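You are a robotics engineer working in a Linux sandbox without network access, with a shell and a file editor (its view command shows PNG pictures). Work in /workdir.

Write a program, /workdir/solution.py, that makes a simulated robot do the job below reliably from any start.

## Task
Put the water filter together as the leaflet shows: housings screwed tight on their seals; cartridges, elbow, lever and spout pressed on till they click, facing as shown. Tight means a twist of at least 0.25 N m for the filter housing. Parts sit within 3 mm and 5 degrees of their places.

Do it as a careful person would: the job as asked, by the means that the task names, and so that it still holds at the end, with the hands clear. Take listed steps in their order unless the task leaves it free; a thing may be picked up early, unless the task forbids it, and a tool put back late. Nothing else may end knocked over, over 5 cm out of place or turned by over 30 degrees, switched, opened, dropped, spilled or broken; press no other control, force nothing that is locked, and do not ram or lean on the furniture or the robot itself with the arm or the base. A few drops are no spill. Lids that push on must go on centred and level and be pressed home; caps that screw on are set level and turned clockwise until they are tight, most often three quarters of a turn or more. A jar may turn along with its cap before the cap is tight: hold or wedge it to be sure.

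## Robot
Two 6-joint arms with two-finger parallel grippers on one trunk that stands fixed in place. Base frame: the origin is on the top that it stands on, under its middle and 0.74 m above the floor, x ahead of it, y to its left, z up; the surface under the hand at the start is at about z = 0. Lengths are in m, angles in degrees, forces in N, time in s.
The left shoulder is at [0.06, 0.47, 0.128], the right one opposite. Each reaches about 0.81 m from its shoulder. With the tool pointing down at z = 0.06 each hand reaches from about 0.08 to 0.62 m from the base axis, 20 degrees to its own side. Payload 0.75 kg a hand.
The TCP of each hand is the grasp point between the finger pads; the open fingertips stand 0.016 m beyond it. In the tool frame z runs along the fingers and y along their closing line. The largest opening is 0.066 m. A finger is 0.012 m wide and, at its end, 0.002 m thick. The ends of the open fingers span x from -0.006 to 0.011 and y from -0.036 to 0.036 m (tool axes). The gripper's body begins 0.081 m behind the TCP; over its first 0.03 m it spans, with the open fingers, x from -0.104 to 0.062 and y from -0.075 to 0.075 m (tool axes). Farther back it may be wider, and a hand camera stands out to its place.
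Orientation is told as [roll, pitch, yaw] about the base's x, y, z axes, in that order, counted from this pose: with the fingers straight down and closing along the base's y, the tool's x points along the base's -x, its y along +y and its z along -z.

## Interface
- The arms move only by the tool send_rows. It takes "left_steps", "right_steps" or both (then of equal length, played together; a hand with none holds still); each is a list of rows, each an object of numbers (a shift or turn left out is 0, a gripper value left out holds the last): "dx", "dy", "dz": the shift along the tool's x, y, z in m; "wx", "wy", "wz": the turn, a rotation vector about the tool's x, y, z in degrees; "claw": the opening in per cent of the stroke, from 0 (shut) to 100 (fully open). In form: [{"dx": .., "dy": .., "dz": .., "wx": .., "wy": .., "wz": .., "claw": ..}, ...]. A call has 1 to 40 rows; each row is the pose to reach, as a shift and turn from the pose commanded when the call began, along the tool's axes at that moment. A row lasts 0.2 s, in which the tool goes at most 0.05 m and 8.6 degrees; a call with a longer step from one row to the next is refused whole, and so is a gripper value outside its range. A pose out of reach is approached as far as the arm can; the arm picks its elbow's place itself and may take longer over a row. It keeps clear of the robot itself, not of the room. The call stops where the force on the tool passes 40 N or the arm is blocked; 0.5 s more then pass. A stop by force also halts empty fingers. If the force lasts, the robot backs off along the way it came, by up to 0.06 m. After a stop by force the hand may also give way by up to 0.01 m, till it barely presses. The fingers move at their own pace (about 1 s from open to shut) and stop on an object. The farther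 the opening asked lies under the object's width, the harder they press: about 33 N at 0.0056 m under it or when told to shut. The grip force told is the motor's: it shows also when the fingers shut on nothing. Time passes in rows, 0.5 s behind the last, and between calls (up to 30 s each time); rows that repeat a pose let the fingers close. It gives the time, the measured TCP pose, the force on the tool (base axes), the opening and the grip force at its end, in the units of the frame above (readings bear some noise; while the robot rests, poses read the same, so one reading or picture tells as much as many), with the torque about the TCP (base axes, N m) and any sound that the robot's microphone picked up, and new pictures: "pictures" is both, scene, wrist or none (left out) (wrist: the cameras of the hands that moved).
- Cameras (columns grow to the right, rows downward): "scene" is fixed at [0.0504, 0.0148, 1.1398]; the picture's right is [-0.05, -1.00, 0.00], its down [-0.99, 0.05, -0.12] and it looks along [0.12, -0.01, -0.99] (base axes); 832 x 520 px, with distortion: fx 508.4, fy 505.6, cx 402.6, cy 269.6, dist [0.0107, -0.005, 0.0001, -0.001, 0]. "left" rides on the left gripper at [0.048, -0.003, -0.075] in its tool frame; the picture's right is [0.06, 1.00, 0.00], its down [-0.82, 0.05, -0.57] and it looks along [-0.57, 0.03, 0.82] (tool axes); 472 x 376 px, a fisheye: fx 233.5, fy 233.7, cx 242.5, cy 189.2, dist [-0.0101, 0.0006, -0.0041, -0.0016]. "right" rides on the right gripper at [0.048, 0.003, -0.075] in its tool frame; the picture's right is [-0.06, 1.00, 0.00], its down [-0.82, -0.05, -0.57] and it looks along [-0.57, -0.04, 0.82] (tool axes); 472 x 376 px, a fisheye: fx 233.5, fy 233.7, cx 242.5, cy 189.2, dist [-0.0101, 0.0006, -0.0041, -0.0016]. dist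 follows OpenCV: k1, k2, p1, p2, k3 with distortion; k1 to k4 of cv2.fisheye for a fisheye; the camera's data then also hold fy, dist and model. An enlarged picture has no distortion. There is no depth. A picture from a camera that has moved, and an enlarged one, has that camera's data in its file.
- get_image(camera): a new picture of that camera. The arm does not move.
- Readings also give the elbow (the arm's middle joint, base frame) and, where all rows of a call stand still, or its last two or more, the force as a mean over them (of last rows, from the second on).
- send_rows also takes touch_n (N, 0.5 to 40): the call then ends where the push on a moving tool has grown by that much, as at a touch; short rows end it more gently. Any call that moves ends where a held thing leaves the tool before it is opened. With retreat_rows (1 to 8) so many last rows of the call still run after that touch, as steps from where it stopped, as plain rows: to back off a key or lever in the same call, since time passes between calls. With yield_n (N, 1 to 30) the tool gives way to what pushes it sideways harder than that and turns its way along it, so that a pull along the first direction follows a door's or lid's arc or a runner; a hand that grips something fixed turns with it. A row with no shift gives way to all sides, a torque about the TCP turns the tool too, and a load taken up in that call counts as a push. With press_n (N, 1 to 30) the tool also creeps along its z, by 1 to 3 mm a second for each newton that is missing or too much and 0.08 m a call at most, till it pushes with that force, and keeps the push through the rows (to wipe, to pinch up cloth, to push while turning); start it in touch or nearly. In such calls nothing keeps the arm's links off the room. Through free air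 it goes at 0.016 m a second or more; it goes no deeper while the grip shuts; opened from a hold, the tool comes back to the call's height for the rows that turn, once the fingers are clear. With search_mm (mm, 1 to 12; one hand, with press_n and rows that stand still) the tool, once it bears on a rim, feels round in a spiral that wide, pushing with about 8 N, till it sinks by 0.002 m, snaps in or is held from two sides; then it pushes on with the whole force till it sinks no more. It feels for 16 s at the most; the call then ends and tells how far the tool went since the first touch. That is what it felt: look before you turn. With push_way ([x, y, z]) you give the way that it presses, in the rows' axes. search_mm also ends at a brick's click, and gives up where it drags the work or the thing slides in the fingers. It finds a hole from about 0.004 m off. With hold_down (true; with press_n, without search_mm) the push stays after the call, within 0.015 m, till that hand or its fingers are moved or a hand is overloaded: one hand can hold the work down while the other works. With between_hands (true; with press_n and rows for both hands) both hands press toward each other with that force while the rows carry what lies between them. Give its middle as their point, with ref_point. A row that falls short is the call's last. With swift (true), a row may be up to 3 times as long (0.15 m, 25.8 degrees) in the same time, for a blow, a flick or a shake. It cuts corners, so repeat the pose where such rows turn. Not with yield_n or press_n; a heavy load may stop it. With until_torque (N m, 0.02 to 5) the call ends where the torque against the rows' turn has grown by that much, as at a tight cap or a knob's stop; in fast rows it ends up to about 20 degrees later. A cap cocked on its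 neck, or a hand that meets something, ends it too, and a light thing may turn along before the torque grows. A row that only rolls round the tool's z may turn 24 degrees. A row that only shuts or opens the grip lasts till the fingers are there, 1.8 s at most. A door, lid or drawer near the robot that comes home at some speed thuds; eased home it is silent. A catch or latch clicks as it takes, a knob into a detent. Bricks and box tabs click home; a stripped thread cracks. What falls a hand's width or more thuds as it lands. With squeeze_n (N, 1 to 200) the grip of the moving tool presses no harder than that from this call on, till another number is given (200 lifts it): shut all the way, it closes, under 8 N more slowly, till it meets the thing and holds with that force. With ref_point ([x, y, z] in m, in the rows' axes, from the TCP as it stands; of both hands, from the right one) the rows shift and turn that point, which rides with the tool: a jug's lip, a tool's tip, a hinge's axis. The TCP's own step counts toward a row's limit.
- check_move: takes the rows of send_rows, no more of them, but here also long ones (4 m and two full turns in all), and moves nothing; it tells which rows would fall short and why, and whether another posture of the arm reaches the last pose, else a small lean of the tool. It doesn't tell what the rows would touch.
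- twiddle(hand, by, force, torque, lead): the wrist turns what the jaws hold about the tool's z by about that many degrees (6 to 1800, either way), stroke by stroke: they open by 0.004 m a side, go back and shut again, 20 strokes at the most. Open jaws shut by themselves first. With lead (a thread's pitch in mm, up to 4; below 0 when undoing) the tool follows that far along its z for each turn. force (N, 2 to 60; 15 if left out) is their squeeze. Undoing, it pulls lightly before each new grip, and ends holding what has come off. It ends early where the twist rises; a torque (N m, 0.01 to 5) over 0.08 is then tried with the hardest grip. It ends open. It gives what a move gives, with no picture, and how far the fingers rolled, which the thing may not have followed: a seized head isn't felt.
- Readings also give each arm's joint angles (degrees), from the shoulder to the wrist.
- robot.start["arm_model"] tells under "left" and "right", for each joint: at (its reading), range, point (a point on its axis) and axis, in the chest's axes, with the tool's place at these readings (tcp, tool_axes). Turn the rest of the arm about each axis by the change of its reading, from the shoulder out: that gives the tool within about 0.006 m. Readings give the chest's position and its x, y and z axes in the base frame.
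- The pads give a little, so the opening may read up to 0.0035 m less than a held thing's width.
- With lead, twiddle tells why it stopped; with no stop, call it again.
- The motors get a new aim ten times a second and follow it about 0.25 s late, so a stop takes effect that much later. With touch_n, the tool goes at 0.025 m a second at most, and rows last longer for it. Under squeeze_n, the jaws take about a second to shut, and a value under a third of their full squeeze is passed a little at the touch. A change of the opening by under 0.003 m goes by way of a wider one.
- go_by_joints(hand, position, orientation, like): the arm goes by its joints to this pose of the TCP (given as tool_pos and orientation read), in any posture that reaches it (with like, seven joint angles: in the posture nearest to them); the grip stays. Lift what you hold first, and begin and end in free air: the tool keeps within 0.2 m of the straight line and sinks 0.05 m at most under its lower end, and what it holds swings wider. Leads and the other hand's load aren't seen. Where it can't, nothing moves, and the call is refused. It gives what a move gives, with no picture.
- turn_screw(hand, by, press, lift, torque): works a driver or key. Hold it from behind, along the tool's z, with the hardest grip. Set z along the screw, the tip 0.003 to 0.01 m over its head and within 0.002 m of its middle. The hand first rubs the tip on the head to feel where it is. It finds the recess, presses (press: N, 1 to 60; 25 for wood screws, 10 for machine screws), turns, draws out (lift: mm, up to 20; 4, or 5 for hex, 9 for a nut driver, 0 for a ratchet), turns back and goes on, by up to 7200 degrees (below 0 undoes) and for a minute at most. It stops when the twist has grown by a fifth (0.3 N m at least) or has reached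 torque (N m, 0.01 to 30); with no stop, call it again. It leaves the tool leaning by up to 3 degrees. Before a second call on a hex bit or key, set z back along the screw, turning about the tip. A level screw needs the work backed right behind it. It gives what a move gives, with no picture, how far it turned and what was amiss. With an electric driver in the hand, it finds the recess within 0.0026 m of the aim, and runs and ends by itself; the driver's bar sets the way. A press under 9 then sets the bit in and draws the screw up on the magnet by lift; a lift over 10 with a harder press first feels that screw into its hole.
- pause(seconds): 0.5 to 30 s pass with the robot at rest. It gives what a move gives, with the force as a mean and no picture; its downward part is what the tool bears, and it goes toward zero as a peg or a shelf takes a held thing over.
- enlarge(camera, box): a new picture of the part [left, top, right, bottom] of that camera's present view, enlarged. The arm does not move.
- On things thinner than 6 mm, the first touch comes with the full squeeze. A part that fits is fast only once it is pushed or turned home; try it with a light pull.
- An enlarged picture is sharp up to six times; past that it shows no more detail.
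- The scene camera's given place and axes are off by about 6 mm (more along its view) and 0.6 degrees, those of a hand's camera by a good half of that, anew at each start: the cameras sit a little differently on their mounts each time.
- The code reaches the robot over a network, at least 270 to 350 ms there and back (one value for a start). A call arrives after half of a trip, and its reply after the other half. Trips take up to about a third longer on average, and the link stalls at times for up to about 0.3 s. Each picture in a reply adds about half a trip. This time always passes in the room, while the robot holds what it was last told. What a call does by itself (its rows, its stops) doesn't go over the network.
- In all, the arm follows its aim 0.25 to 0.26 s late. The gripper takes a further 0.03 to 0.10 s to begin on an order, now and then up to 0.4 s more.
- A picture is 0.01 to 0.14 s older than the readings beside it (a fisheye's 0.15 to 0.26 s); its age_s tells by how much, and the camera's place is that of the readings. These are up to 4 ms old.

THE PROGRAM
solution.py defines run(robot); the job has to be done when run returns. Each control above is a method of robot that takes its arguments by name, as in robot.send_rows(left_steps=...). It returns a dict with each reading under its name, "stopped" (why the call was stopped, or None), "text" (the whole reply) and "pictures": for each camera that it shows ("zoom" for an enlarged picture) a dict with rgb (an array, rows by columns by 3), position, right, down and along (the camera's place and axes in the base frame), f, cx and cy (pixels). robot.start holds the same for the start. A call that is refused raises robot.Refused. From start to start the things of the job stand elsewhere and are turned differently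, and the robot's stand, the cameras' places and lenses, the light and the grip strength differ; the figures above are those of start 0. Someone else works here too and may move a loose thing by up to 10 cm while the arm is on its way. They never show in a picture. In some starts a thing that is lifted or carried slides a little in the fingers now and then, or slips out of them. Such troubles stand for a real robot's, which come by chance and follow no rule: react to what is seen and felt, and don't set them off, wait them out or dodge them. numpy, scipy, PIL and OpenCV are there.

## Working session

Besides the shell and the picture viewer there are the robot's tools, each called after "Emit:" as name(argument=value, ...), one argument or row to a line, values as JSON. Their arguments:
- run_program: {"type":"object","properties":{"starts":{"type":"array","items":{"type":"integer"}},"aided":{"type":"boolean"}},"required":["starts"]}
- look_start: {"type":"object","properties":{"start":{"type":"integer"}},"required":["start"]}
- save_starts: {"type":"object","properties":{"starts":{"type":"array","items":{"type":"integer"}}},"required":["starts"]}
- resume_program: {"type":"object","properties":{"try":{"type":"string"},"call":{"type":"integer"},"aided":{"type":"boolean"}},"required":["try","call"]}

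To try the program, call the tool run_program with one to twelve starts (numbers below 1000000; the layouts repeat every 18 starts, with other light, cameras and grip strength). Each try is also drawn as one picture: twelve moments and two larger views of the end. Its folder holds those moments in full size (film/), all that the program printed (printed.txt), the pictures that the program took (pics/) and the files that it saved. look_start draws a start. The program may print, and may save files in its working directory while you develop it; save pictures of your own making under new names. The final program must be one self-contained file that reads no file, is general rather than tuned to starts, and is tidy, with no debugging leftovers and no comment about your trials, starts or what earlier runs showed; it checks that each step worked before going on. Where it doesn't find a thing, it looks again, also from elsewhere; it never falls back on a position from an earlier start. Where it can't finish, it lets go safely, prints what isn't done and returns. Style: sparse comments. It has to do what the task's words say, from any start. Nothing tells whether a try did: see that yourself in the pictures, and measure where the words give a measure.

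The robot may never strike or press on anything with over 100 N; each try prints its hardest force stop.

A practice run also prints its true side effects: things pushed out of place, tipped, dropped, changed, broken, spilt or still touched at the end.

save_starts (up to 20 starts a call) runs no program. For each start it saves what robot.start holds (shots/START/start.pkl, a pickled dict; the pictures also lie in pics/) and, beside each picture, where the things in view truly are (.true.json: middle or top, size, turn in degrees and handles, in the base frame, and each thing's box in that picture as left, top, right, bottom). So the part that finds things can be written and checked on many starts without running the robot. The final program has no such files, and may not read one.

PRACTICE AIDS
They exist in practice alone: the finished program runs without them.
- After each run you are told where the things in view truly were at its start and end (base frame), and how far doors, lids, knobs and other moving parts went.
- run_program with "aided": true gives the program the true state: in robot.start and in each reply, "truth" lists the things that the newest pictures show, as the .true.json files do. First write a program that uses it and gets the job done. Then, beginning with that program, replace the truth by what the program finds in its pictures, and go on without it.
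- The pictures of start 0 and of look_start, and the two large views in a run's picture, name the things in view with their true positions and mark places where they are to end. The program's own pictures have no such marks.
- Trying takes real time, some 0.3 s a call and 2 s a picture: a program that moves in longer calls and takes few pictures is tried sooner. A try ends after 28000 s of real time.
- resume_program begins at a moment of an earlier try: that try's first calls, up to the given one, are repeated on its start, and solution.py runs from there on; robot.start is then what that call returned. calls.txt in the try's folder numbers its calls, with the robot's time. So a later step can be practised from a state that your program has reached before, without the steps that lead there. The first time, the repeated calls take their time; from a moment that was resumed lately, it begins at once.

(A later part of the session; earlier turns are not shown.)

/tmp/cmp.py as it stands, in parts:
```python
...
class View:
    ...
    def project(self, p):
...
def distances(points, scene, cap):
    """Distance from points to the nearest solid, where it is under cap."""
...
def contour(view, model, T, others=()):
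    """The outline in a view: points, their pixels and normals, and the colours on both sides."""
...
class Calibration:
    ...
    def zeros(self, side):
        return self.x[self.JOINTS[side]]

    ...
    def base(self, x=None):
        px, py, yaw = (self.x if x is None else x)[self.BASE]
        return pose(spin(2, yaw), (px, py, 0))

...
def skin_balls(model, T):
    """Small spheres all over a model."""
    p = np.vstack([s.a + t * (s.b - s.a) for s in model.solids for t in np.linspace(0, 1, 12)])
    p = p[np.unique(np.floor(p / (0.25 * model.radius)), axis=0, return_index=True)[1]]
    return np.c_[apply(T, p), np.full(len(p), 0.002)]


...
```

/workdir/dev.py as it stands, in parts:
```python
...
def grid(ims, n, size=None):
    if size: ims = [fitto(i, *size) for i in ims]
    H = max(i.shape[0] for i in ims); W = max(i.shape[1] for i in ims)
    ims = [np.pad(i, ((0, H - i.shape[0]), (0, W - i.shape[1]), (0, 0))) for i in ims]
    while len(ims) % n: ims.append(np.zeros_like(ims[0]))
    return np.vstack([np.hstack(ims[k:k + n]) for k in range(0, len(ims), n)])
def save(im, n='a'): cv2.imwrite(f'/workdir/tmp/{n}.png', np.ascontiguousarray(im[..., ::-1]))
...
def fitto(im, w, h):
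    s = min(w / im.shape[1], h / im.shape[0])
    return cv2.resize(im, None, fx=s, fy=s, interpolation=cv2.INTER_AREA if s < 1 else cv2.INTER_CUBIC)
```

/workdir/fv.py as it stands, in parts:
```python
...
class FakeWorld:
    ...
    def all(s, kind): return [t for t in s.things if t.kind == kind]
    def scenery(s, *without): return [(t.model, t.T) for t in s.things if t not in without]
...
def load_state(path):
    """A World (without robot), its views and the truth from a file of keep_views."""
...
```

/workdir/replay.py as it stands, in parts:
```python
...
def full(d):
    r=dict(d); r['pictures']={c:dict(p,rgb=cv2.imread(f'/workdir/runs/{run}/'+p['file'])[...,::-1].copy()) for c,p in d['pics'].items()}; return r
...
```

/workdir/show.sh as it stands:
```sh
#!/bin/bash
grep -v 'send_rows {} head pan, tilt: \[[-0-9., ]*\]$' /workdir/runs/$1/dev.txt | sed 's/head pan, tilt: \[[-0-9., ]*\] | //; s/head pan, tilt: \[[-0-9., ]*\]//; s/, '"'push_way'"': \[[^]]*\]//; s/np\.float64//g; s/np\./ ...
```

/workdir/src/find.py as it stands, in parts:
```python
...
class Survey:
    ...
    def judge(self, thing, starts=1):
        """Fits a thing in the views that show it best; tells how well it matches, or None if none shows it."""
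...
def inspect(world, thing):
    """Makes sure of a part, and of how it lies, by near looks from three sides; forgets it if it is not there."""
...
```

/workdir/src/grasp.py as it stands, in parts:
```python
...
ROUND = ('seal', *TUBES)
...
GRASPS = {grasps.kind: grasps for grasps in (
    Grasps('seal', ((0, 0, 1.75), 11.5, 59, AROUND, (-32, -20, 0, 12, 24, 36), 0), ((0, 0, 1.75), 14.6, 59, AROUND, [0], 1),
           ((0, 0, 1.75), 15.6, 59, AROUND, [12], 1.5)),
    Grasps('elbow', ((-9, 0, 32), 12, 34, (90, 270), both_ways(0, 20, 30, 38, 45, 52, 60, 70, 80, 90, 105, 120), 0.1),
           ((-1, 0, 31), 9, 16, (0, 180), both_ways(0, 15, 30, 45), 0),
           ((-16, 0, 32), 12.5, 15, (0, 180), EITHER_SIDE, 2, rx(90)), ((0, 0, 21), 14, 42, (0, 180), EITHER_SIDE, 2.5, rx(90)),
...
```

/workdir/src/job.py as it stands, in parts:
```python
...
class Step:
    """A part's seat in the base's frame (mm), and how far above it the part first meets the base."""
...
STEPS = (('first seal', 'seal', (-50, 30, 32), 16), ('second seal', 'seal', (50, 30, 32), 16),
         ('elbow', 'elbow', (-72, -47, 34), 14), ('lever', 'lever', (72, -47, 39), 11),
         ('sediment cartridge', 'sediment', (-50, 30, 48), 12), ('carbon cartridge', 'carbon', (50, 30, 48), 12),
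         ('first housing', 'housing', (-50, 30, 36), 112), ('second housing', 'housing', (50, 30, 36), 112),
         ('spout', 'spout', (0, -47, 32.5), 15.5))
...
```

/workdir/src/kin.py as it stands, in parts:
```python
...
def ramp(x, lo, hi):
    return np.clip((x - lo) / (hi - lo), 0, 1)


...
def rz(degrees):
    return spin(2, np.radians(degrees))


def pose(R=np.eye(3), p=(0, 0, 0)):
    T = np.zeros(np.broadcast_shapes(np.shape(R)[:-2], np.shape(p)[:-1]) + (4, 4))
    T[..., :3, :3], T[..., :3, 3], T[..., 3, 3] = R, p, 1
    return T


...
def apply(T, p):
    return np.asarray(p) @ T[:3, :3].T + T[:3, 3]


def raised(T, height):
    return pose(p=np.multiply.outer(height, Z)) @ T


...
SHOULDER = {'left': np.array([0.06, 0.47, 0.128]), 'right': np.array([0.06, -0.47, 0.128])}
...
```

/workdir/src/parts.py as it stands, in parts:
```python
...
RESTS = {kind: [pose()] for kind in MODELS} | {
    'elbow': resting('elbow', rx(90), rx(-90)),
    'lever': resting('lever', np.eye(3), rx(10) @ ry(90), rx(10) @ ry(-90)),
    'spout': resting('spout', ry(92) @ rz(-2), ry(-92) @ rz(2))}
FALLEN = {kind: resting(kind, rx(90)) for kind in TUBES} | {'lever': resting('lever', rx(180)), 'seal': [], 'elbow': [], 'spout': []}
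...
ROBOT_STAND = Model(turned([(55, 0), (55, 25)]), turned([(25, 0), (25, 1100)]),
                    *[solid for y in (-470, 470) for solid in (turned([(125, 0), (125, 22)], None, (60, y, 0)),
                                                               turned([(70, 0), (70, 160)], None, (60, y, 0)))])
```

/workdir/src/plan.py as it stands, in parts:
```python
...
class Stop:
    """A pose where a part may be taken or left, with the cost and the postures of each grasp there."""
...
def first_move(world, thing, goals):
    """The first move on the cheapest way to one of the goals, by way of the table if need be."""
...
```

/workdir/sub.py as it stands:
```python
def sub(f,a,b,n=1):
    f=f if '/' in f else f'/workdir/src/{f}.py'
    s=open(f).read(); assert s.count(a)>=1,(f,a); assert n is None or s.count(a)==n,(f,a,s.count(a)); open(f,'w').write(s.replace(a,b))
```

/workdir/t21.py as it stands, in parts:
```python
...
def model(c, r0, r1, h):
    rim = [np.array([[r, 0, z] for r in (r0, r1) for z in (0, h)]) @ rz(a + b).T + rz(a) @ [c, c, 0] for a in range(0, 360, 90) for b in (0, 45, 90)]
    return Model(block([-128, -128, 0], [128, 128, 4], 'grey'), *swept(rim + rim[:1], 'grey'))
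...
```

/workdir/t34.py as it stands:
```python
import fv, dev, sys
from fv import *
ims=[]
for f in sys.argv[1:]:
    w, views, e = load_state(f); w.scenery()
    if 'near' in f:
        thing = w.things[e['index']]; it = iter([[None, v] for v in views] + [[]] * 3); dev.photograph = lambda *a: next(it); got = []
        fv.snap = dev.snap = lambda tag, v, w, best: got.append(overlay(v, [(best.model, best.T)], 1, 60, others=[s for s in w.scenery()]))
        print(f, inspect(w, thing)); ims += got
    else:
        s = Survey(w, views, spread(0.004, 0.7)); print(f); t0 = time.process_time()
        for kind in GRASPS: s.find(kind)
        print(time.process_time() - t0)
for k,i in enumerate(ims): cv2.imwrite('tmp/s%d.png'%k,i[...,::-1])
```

View /workdir/tmp/a.png

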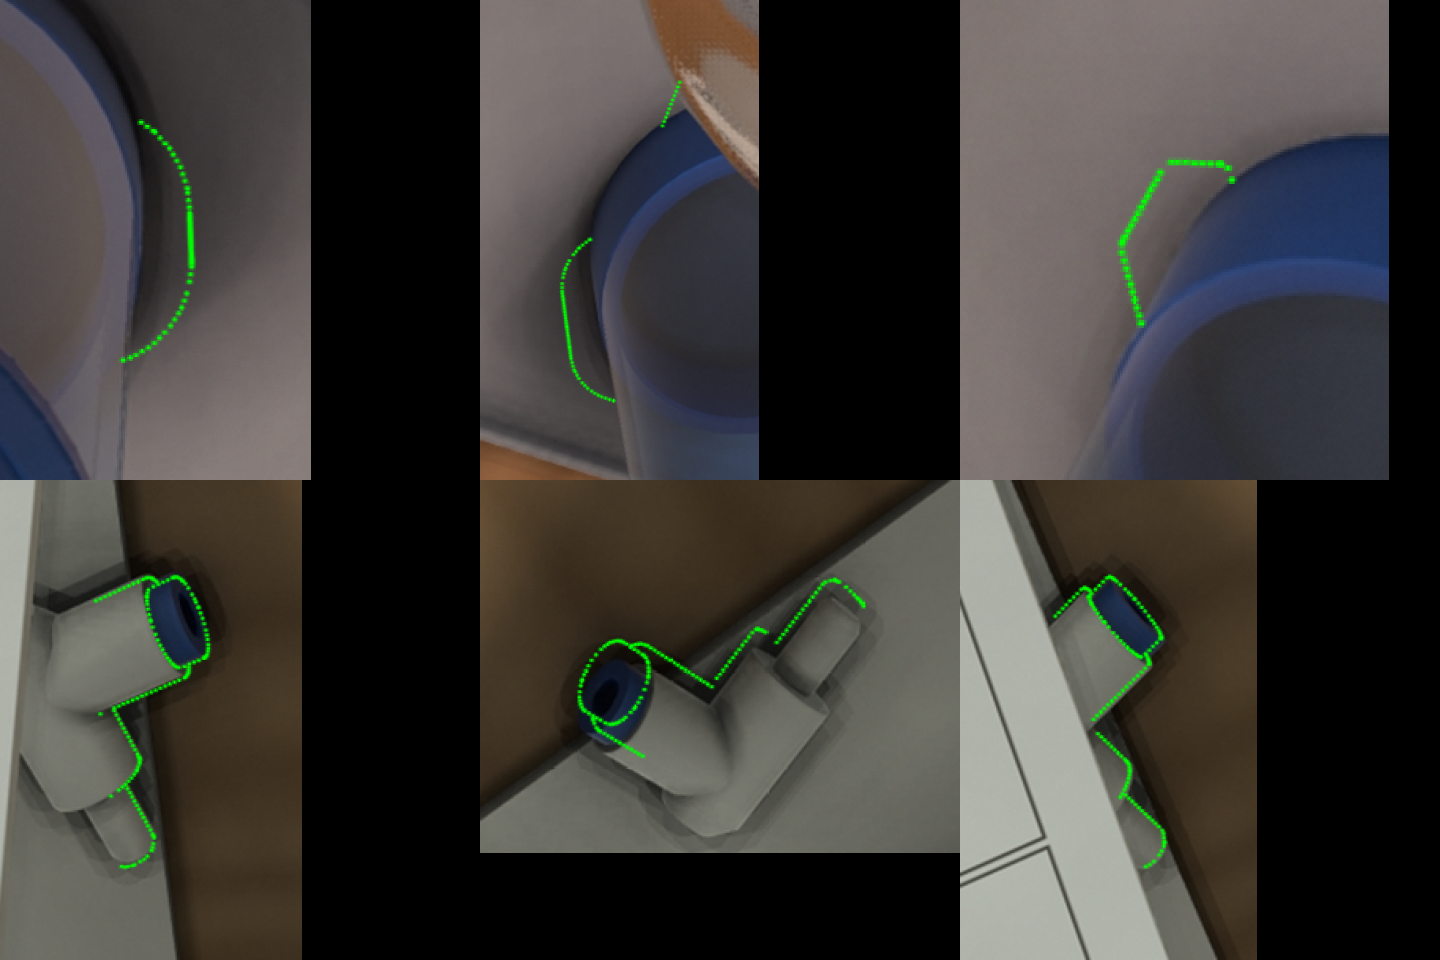

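```bash
cd /workdir; cat > tmp/q.py <<'E'
import fv, dev, sys
from fv import *
for f in ('runs/024_start82/near0611.pkl', 'runs/024_start78/near0832.pkl', 'runs/024_start80/near0409.pkl'):
    w, views, e = load_state(f); w.scenery(); fv.VERBOSE = False
    thing = w.things[e['index']]; it = iter([[None, v] for v in views] + [[]] * 3); dev.photograph = lambda *a: next(it); got = []
    dev.snap = lambda tag, v, w, best: got.append(best)
    inspect(w, thing); b = got[0]
    skin = skin_balls(b.model, b.T)[:, :3]
    d = distances(skin, w.scenery(thing), np.ones(len(skin)))
    print(np.round(np.percentile(d, [0, 10, 25, 50, 75]) * 1000), b.quality, [(len(contour(v, b.model, b.T, w.scenery(thing))[0]), len(contour(v, b.model, b.T)[0])) for v in views])
E
PYTHONPATH=. python tmp/q.py
```

```text
Traceback (most recent call last):
  File "/workdir/tmp/q.py", line 1, in <module>
    import fv, dev, sys
  File "/workdir/fv.py", line 2, in <module>
    from dev import *
  File "/workdir/dev.py", line 4, in <module>
    if os.path.exists(f'/workdir/src/{f}.py'): exec(compile(open(f'/workdir/src/{f}.py').read(), f'/workdir/src/{f}.py', 'exec'))
                                               ~~~~^^^^^^^^^^^^^^^^^^^^^^^^^^^^^^^^^^^^^^^^^^^^^^^^^^^^^^^^^^^^^^^^^^^^^^^^^^^^^^
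  File "/workdir/src/kin.py", line 5, in <module>
    import cv2
ModuleNotFoundError: No module named 'cv2'
```

```bash
cd /workdir; echo $PYTHONPATH; cp tmp/q.py q.py; python q.py
```

```text
[-8. -4. -2. -1.  1.] 0.8922792731192597 [(59, 226), (71, 219), (34, 189)]
[-14.  -7.  -3.   1.  10.] 0.7202039317633746 [(160, 330), (166, 351), (147, 305)]
[-15.  -9.  -5.  -1.   5.] 0.4431815450930768 [(148, 243), (143, 232), (135, 240)]
```

```bash
cd /workdir; cat > tmp/e2.py <<'E'
from sub import sub
sub('solid', '''            i, box = near[box < best[near]], box[box < best[near]]
''', '''            closer = box <= np.maximum(best[near], 0)
            i, box = near[closer], box[closer]
''')
sub('parts', "for x in (-205, 205) for y, z in ((-90, 0), (56, 255), (97, 0))", "for x in (-180, 180) for y, z in ((-90, 0), (56, 255), (97, 0))")
sub('find', "thing.quality -= np.mean(distances(skin, self.world.scenery(), np.ones(len(skin))) < -0.004)", "thing.quality -= 2 * np.mean(distances(skin, self.world.scenery(), np.zeros(len(skin))) < -0.005)")
E
python tmp/e2.py; python q.py; ls runs/024_start72 runs/024_start82 | grep views | tr '\n' ' '; ./show.sh 024_start72 | grep -E 'DEVDROP lever|TROUBLE' | head -8
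```

```text
[-8. -4. -2. -1.  1.] 0.8089459397859264 [(59, 226), (71, 219), (34, 189)]
[-13.  -6.  -1.   3.  12.] 0.5365838380544792 [(166, 332), (195, 354), (150, 307)]
[ 4.  9. 15. 21. 29.] 0.7854437403955485 [(188, 241), (230, 230), (127, 242)]
views0056.pkl views0122.pkl views0239.pkl views0375.pkl views0386.pkl views0405.pkl views0434.pkl views0464.pkl views0479.pkl views0489.pkl views0506.pkl views0534.pkl views0561.pkl views0615.pkl views0635.pkl views0671.pkl views0698.pkl views0726.pkl views0743.pkl views0754.pkl views0772.pkl views0800.pkl views0842.pkl views0928.pkl views0956.pkl views1003.pkl views1031.pkl views1058.pkl views1148.pkl views1168.pkl views1185.pkl views1214.pkl views1242.pkl views1328.pkl views1348.pkl views1365.pkl views1401.pkl views1429.pkl views1531.pkl views1542.pkl views1559.pkl views1588.pkl views1618.pkl views0060.pkl views0111.pkl views0218.pkl views0341.pkl views0351.pkl views0370.pkl views0398.pkl views0426.pkl views0442.pkl views0452.pkl views0472.pkl views0502.pkl views0534.pkl views0563.pkl views0584.pkl views0601.pkl views0639.pkl views0677.pkl views0750.pkl views0771.pkl views0788.pkl views0813.pkl views0842.pkl views0918.pkl views0937.pkl views0966.pkl views1014.pkl views1042.pkl views1172.pkl views1194.pkl views1213.pkl views1239.pkl views1265.pkl [106 288s] TROUBLE the seal slipped out of the fingers
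[223 495s] TROUBLE the elbow slipped out of the fingers
[356 753s] DEVDROP lever 21
[358 762s] TROUBLE the lever slipped out of the fingers
[464 1024s] TROUBLE no lever can be brought to its place
[581 1292s] TROUBLE no lever can be brought to its place
[597 1321s] TROUBLE the sediment slipped out of the fingers
[726 1642s] TROUBLE no sediment can be brought to its place
```

```bash
cd /workdir; cat > tmp/e3.py <<'E'
from sub import sub
sub('find', '''            thing.quality = (self.judge(thing, 4 if near or kind == 'spout' else 1) or 0) + (0 if near else 0.3 * (score - 0.8) - 0.15 * refuted)
            if kind in GRASPS:
                skin = skin_balls(thing.model, thing.T)[:, :3]
                thing.quality -= 2 * np.mean(distances(skin, self.world.scenery(), np.zeros(len(skin))) < -0.005)
''', '''            thing.quality = self.judge(thing, 4 if near or kind == 'spout' else 1) or 0
            thing.quality += -ramp(self.openness(thing), 0.75, 0.2) if near else 0.3 * (score - 0.8) - 0.15 * refuted
''')
sub('find', '''    def guesses(self, kind, rests, wide):''', '''    def openness(self, thing):
        """The share of a thing's outline that other things leave open in the best view."""
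        counts = [[len(contour(view, thing.model, thing.T, others)[0]) for others in (self.world.scenery(), ())]
                  for view in self.views]
        return max((shown / max(whole, 1) for shown, whole in counts), default=0)

    def guesses(self, kind, rests, wide):''')
E
python tmp/e3.py; python q.py;  OMP_NUM_THREADS=1 python t34.py runs/024_start72/views0375.pkl runs/024_start72/views0386.pkl runs/024_start82/views0341.pkl runs/024_start82/views0351.pkl | cut -c1-220
```

```text
[-3. -1.  1.  3.  6.] 0.35586352040954294 [(175, 230), (96, 213), (0, 185)]
[-13.  -6.   0.   5.  15.] 0.5921236424461296 [(169, 335), (245, 363), (152, 306)]
[ 4.  9. 15. 21. 29.] 0.7854437403955485 [(188, 241), (230, 230), (127, 242)]
runs/024_start72/views0375.pkl
  rank lever [] []
  rank lever ['0.80/0.87', '0.63/0.80', '0.73/0.77', '0.63/0.68', '0.72/0.52'] (False, 'est-true [-0.4, -2.6, -4.9] yaw 120.0/-60 tilt 90.1/90')
4.544130997
runs/024_start72/views0386.pkl
  rank lever [] []
  rank lever ['0.44/0.79', '0.42/0.73', '0.39/0.66', '0.41/0.66', '0.40/-0.11'] (False, 'est-true [-2.8, -0.9, -3.6] yaw 117.6/-60 tilt 90.1/90')
2.9875683250000007
runs/024_start82/views0341.pkl
  rank lever [] []
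  rank lever ['0.80/0.91', '0.79/0.70', '0.64/0.62', '0.71/0.46', '0.60/0.44'] (False, 'est-true [-2.4, -0.0, -2.0] yaw -67.8/-59 tilt 4.2/15')
3.584635593
runs/024_start82/views0351.pkl
  rank lever [] []
  rank lever ['0.75/0.69', '0.68/0.54', '0.67/0.42', '0.60/0.31', '0.56/0.30'] (False, 'est-true [-3.3, 3.7, 0.2] yaw -65.5/-59 tilt 3.3/15')
  rank lever ['0.73/0.84', '0.51/0.28', '0.48/0.28', '0.53/0.28', '0.46/0.25'] (False, 'est-true [-2.5, 0.3, -0.7] yaw 120.0/-59 tilt 177.8/15')
5.900190088
```

```bash
cd /workdir; cat > t30.py <<'E'
# planning coverage: parts in all poses at random places near obstacles
import fv, dev, sys
from fv import *
from multiprocessing import Pool
fv.VERBOSE = False
FS = [sorted(glob.glob(f'runs/022_start{r}/hand*'))[0] for r in (38, 40, 41, 42, 43, 44, 45, 46, 47, 48, 53)]
def setup(k, pi, seed):
    rng = np.random.default_rng(seed)
    w, _, e = load_state(FS[seed % len(FS)])
    for a in w.arms.values(): a.held = None
    steps = [Step(*s) for s in STEPS]
    for s in steps[:k]:
        t = [t for t in w.all(s.kind) if t.seat is None][0]; t.seat = s.seat
    step = steps[k]; th = [t for t in w.all(step.kind) if t.seat is None][0]
    scene = [(ROBOT_STAND, pose()), *w.scenery(th)]; base = w.calibration.base()
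    while True:
        T = pose(rz(rng.uniform(0, 360)), rng.uniform([0.03, -0.4, 0], [0.58, 0.45, 0])) @ (RESTS[step.kind] + FALLEN[step.kind])[pi]
        if np.linalg.norm(T[:2, 3] - base[:2, 3]) > rng.uniform(0.15, 0.45): continue
        for lift in (0, 0.0045, 0.0325):
            b = skin_balls(th.model, raised(T, lift))[:, :3]; d = distances(b, scene, np.full(len(b), 0.05)).min()
            if d > 0.0002: break
        if 0.0002 < d < 0.03 and (lift == 0 or distances(apply(T, th.model.middle)[None] * [1, 1, 0] + [0, 0, lift - 0.002], scene, [0.01])[0] < 0): break
    th.T = raised(T, lift)
    return w, step, th, lift
def one(job):
    k, pi, seed = job
    w, step, th, lift = setup(*job); t0 = time.process_time()
    seat = raised(w.calibration.base() @ step.seat, 0.005 * (step.kind == 'seal')); yaws = (0,) if step.kind in ROUND else range(-180, 180, 30)
    st = Stop(w, th, th.T); can = any(np.isfinite(st.cost[s]).any() for s in SHOULDER)
    goals = [Stop(w, th, seat @ pose(rz(a)), step.entry + 0.02, (1.5 + abs(a) / 180) * (a != 0)) for a in yaws]
    m = first_move(w, th, goals) if can else None
    return k, pi, can, m is not None, m and m.end in goals, m and m.cost, time.process_time() - t0, seed, lift
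if __name__ == '__main__':
    ks = [int(a) for a in sys.argv[1].split(',')]
    jobs = [(k, pi, seed) for k in ks for pi in range(len(RESTS[STEPS[k][1]] + FALLEN[STEPS[k][1]])) for seed in range(int(sys.argv[2]))]
    rs = Pool(2).map(one, jobs, 1)
    for key in sorted({r[:2] for r in rs}):
        q = [r for r in rs if r[:2] == key]
        print(STEPS[key[0]][0], key[1], 'n', len(q), 'graspable', sum(r[2] for r in q), 'plan', sum(r[3] for r in q), 'direct', sum(bool(r[4]) for r in q), 'cost', np.round(np.percentile([r[5] for r in q if r[3]] or [0], [50, 90]), 1), 'cpu %.1f' % np.mean([r[6] for r in q]), 'no grasp', [r[7] for r in q if not r[2]], 'no plan', [r[7] for r in q if r[2] and not r[3]])
E
time OMP_NUM_THREADS=1 python t30.py 1,2,3,5,7,8 16
```

```text
second seal 0 n 16 graspable 8 plan 8 direct 7 cost [3.3 5. ] cpu 0.6 no grasp [1, 3, 4, 5, 9, 11, 12, 15] no plan []
elbow 0 n 16 graspable 16 plan 16 direct 11 cost [3.3 5. ] cpu 1.5 no grasp [] no plan []
elbow 1 n 16 graspable 14 plan 14 direct 5 cost [4.3 5.8] cpu 1.7 no grasp [3, 4] no plan []
lever 0 n 16 graspable 13 plan 13 direct 13 cost [0.3 2. ] cpu 0.9 no grasp [1, 7, 12] no plan []
lever 1 n 16 graspable 10 plan 10 direct 5 cost [ 5.4 13.3] cpu 2.1 no grasp [0, 3, 5, 7, 12, 15] no plan []
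lever 2 n 16 graspable 12 plan 12 direct 5 cost [ 4.9 12.3] cpu 2.5 no grasp [3, 7, 12, 13] no plan []
lever 3 n 16 graspable 13 plan 6 direct 0 cost [10.6 15.2] cpu 4.4 no grasp [3, 4, 11] no plan [0, 1, 7, 8, 9, 13, 15]
carbon cartridge 0 n 16 graspable 16 plan 16 direct 16 cost [0.2 0.7] cpu 0.4 no grasp [] no plan []
carbon cartridge 1 n 16 graspable 14 plan 14 direct 13 cost [1.4 4.4] cpu 1.0 no grasp [3, 13] no plan []
second housing 0 n 16 graspable 16 plan 16 direct 16 cost [0.3 1.2] cpu 0.5 no grasp [] no plan []
second housing 1 n 16 graspable 16 plan 16 direct 16 cost [1.4 2.2] cpu 0.2 no grasp [] no plan []
spout 0 n 16 graspable 15 plan 15 direct 12 cost [5.2 5.8] cpu 4.8 no grasp [7] no plan []
spout 1 n 16 graspable 13 plan 13 direct 12 cost [5.4 7.2] cpu 4.0 no grasp [6, 8, 13] no plan []
real	3m21.848s
user	6m38.167s
sys	0m0.570s
```

```bash
cd /workdir; ./show.sh 024_start74 | grep -E 'carbon' | cut -c1-150 | head -30; for s in 72 74 76 78 80 82; do ./show.sh 024_start$s | grep -E 'inspect (carbon|sediment) True.*tilt (8|9|6)' | cut -c1-110 | sed "s/^/$s /"; done
```

```text
[55 137s]   rank carbon [] []
[55 137s]   rank carbon ['0.66/0.75','0.53/0.13','0.47/0.02','0.38/-0.08','0.33/-0.09'] (False,'est-true [-1.2,-1.8,-1.5] yaw 0.5/-102 tilt 0.5/0')
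[55 137s]   rank carbon ['0.48/0.24','0.55/0.17','0.48/0.05','0.46/0.02','0.51/-0.06'] (True,'est-true [47.3,3.9,-29.4] yaw -92.2/-102 tilt 93.9/0')
[55 137s]   rank carbon ['0.57/0.74','0.49/0.71','0.42/0.03','0.40/-0.02','0.48/-0.03'] (False,'est-true [-1.2,-0.5,-1.7] yaw -3.4/-102 tilt 0.6/0')
[64 175s]   rank carbon ['1.00/0.86'] (True,'est-true [-0.1,-1.2,-0.6] yaw -0.4/-102 tilt 0.1/0')
[64 175s]   rank carbon ['0.90/0.87','0.49/0.31','0.69/0.28','0.50/0.28','0.73/0.27'] (True,'est-true [0.3,-1.3,-0.6] yaw -0.8/-102 tilt 0.1/0')
[64 175s]   inspect carbon True est-true [0.3,-1.3,-0.6] yaw -0.8/-102 tilt 0.1/0
[94 303s]   review carbon None
[137 395s]   review carbon 0.94
[158 443s]   review carbon 0.97
[186 505s]   review carbon 0.97
[213 561s]   review carbon None
[243 631s]   review carbon 0.85
[297 728s]   review carbon 0.89
[318 778s]   review carbon None
[335 819s]   review carbon None
[363 878s]   review carbon None
[393 945s]   review carbon 0.87
[417 995s]   review carbon 0.84
[428 1018s]   review carbon 0.79
[446 1064s]   review carbon 0.93
[476 1131s]   review carbon 0.86
[520 1223s]   review carbon 0.91
[586 1347s]   review carbon 0.86
[607 1394s]   review carbon None
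[626 1440s]   review carbon 0.86
[656 1513s]   review carbon 0.79
[686 1589s]   review carbon None
[715 1647s]   review carbon 0.86
[727 1673s]   review carbon 0.73
72 [623 1381s]   inspect sediment True est-true [-2.4,2.4,0.6] yaw -172.4/8 tilt 89.8/90
74 [1310 2892s]   inspect carbon True est-true [2.3,0.2,-4.5] yaw 82.9/-96 tilt 89.2/90
76 [526 1147s]   inspect sediment True est-true [9.6,-10.1,1.8] yaw 138.9/-41 tilt 89.6/90
76 [614 1316s]   inspect carbon True est-true [5.3,-4.5,0.1] yaw -86.0/95 tilt 90.0/90
78 [831 1793s]   inspect sediment True est-true [264.4,28.6,-31.6] yaw 179.8/-71 tilt 90.1/0
78 [1076 2388s]   inspect carbon True est-true [-12.1,4.8,-2.4] yaw -58.3/123 tilt 89.7/90
78 [1348 3005s]   inspect carbon True est-true [-10.9,5.2,-4.7] yaw -58.3/123 tilt 89.5/90
80 [557 1180s]   inspect sediment True est-true [-8.7,4.2,-2.8] yaw 78.8/-101 tilt 90.2/90
82 [572 1266s]   inspect sediment True est-true [-2.7,3.7,-0.3] yaw -155.9/-173 tilt 96.8/97
82 [759 1694s]   inspect carbon True est-true [-3.8,3.1,-1.5] yaw 19.4/28 tilt 65.1/65
```

```bash
cd /workdir; cat > q.py <<'E'
import fv, dev, sys
from fv import *
fs = ['72/near0624','74/near1311','76/near0527','76/near0615','78/near1077','80/near0558','82/near0573','82/near0760']
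ims=[]
for f in fs:
    w, views, e = load_state('runs/024_start%s.pkl' % f); th = w.things[e['index']]
    for v in views:
        uv = v.project(th.corners); lo = np.maximum(uv.min(0)-25,0).astype(int); hi=(uv.max(0)+25).astype(int)
        im = np.uint8(np.clip(255*(v.rgb/255.)**0.6,0,255)).copy()
        cv2.circle(im, tuple(np.int32(v.project(th.T[None,:3,3])[0])), 3, (255,0,0), -1)
        ims.append(fitto(im[lo[1]:hi[1], lo[0]:hi[0]], 320, 320))
save(grid(ims, 6))
E
python q.py
```

```text
(no output)
```

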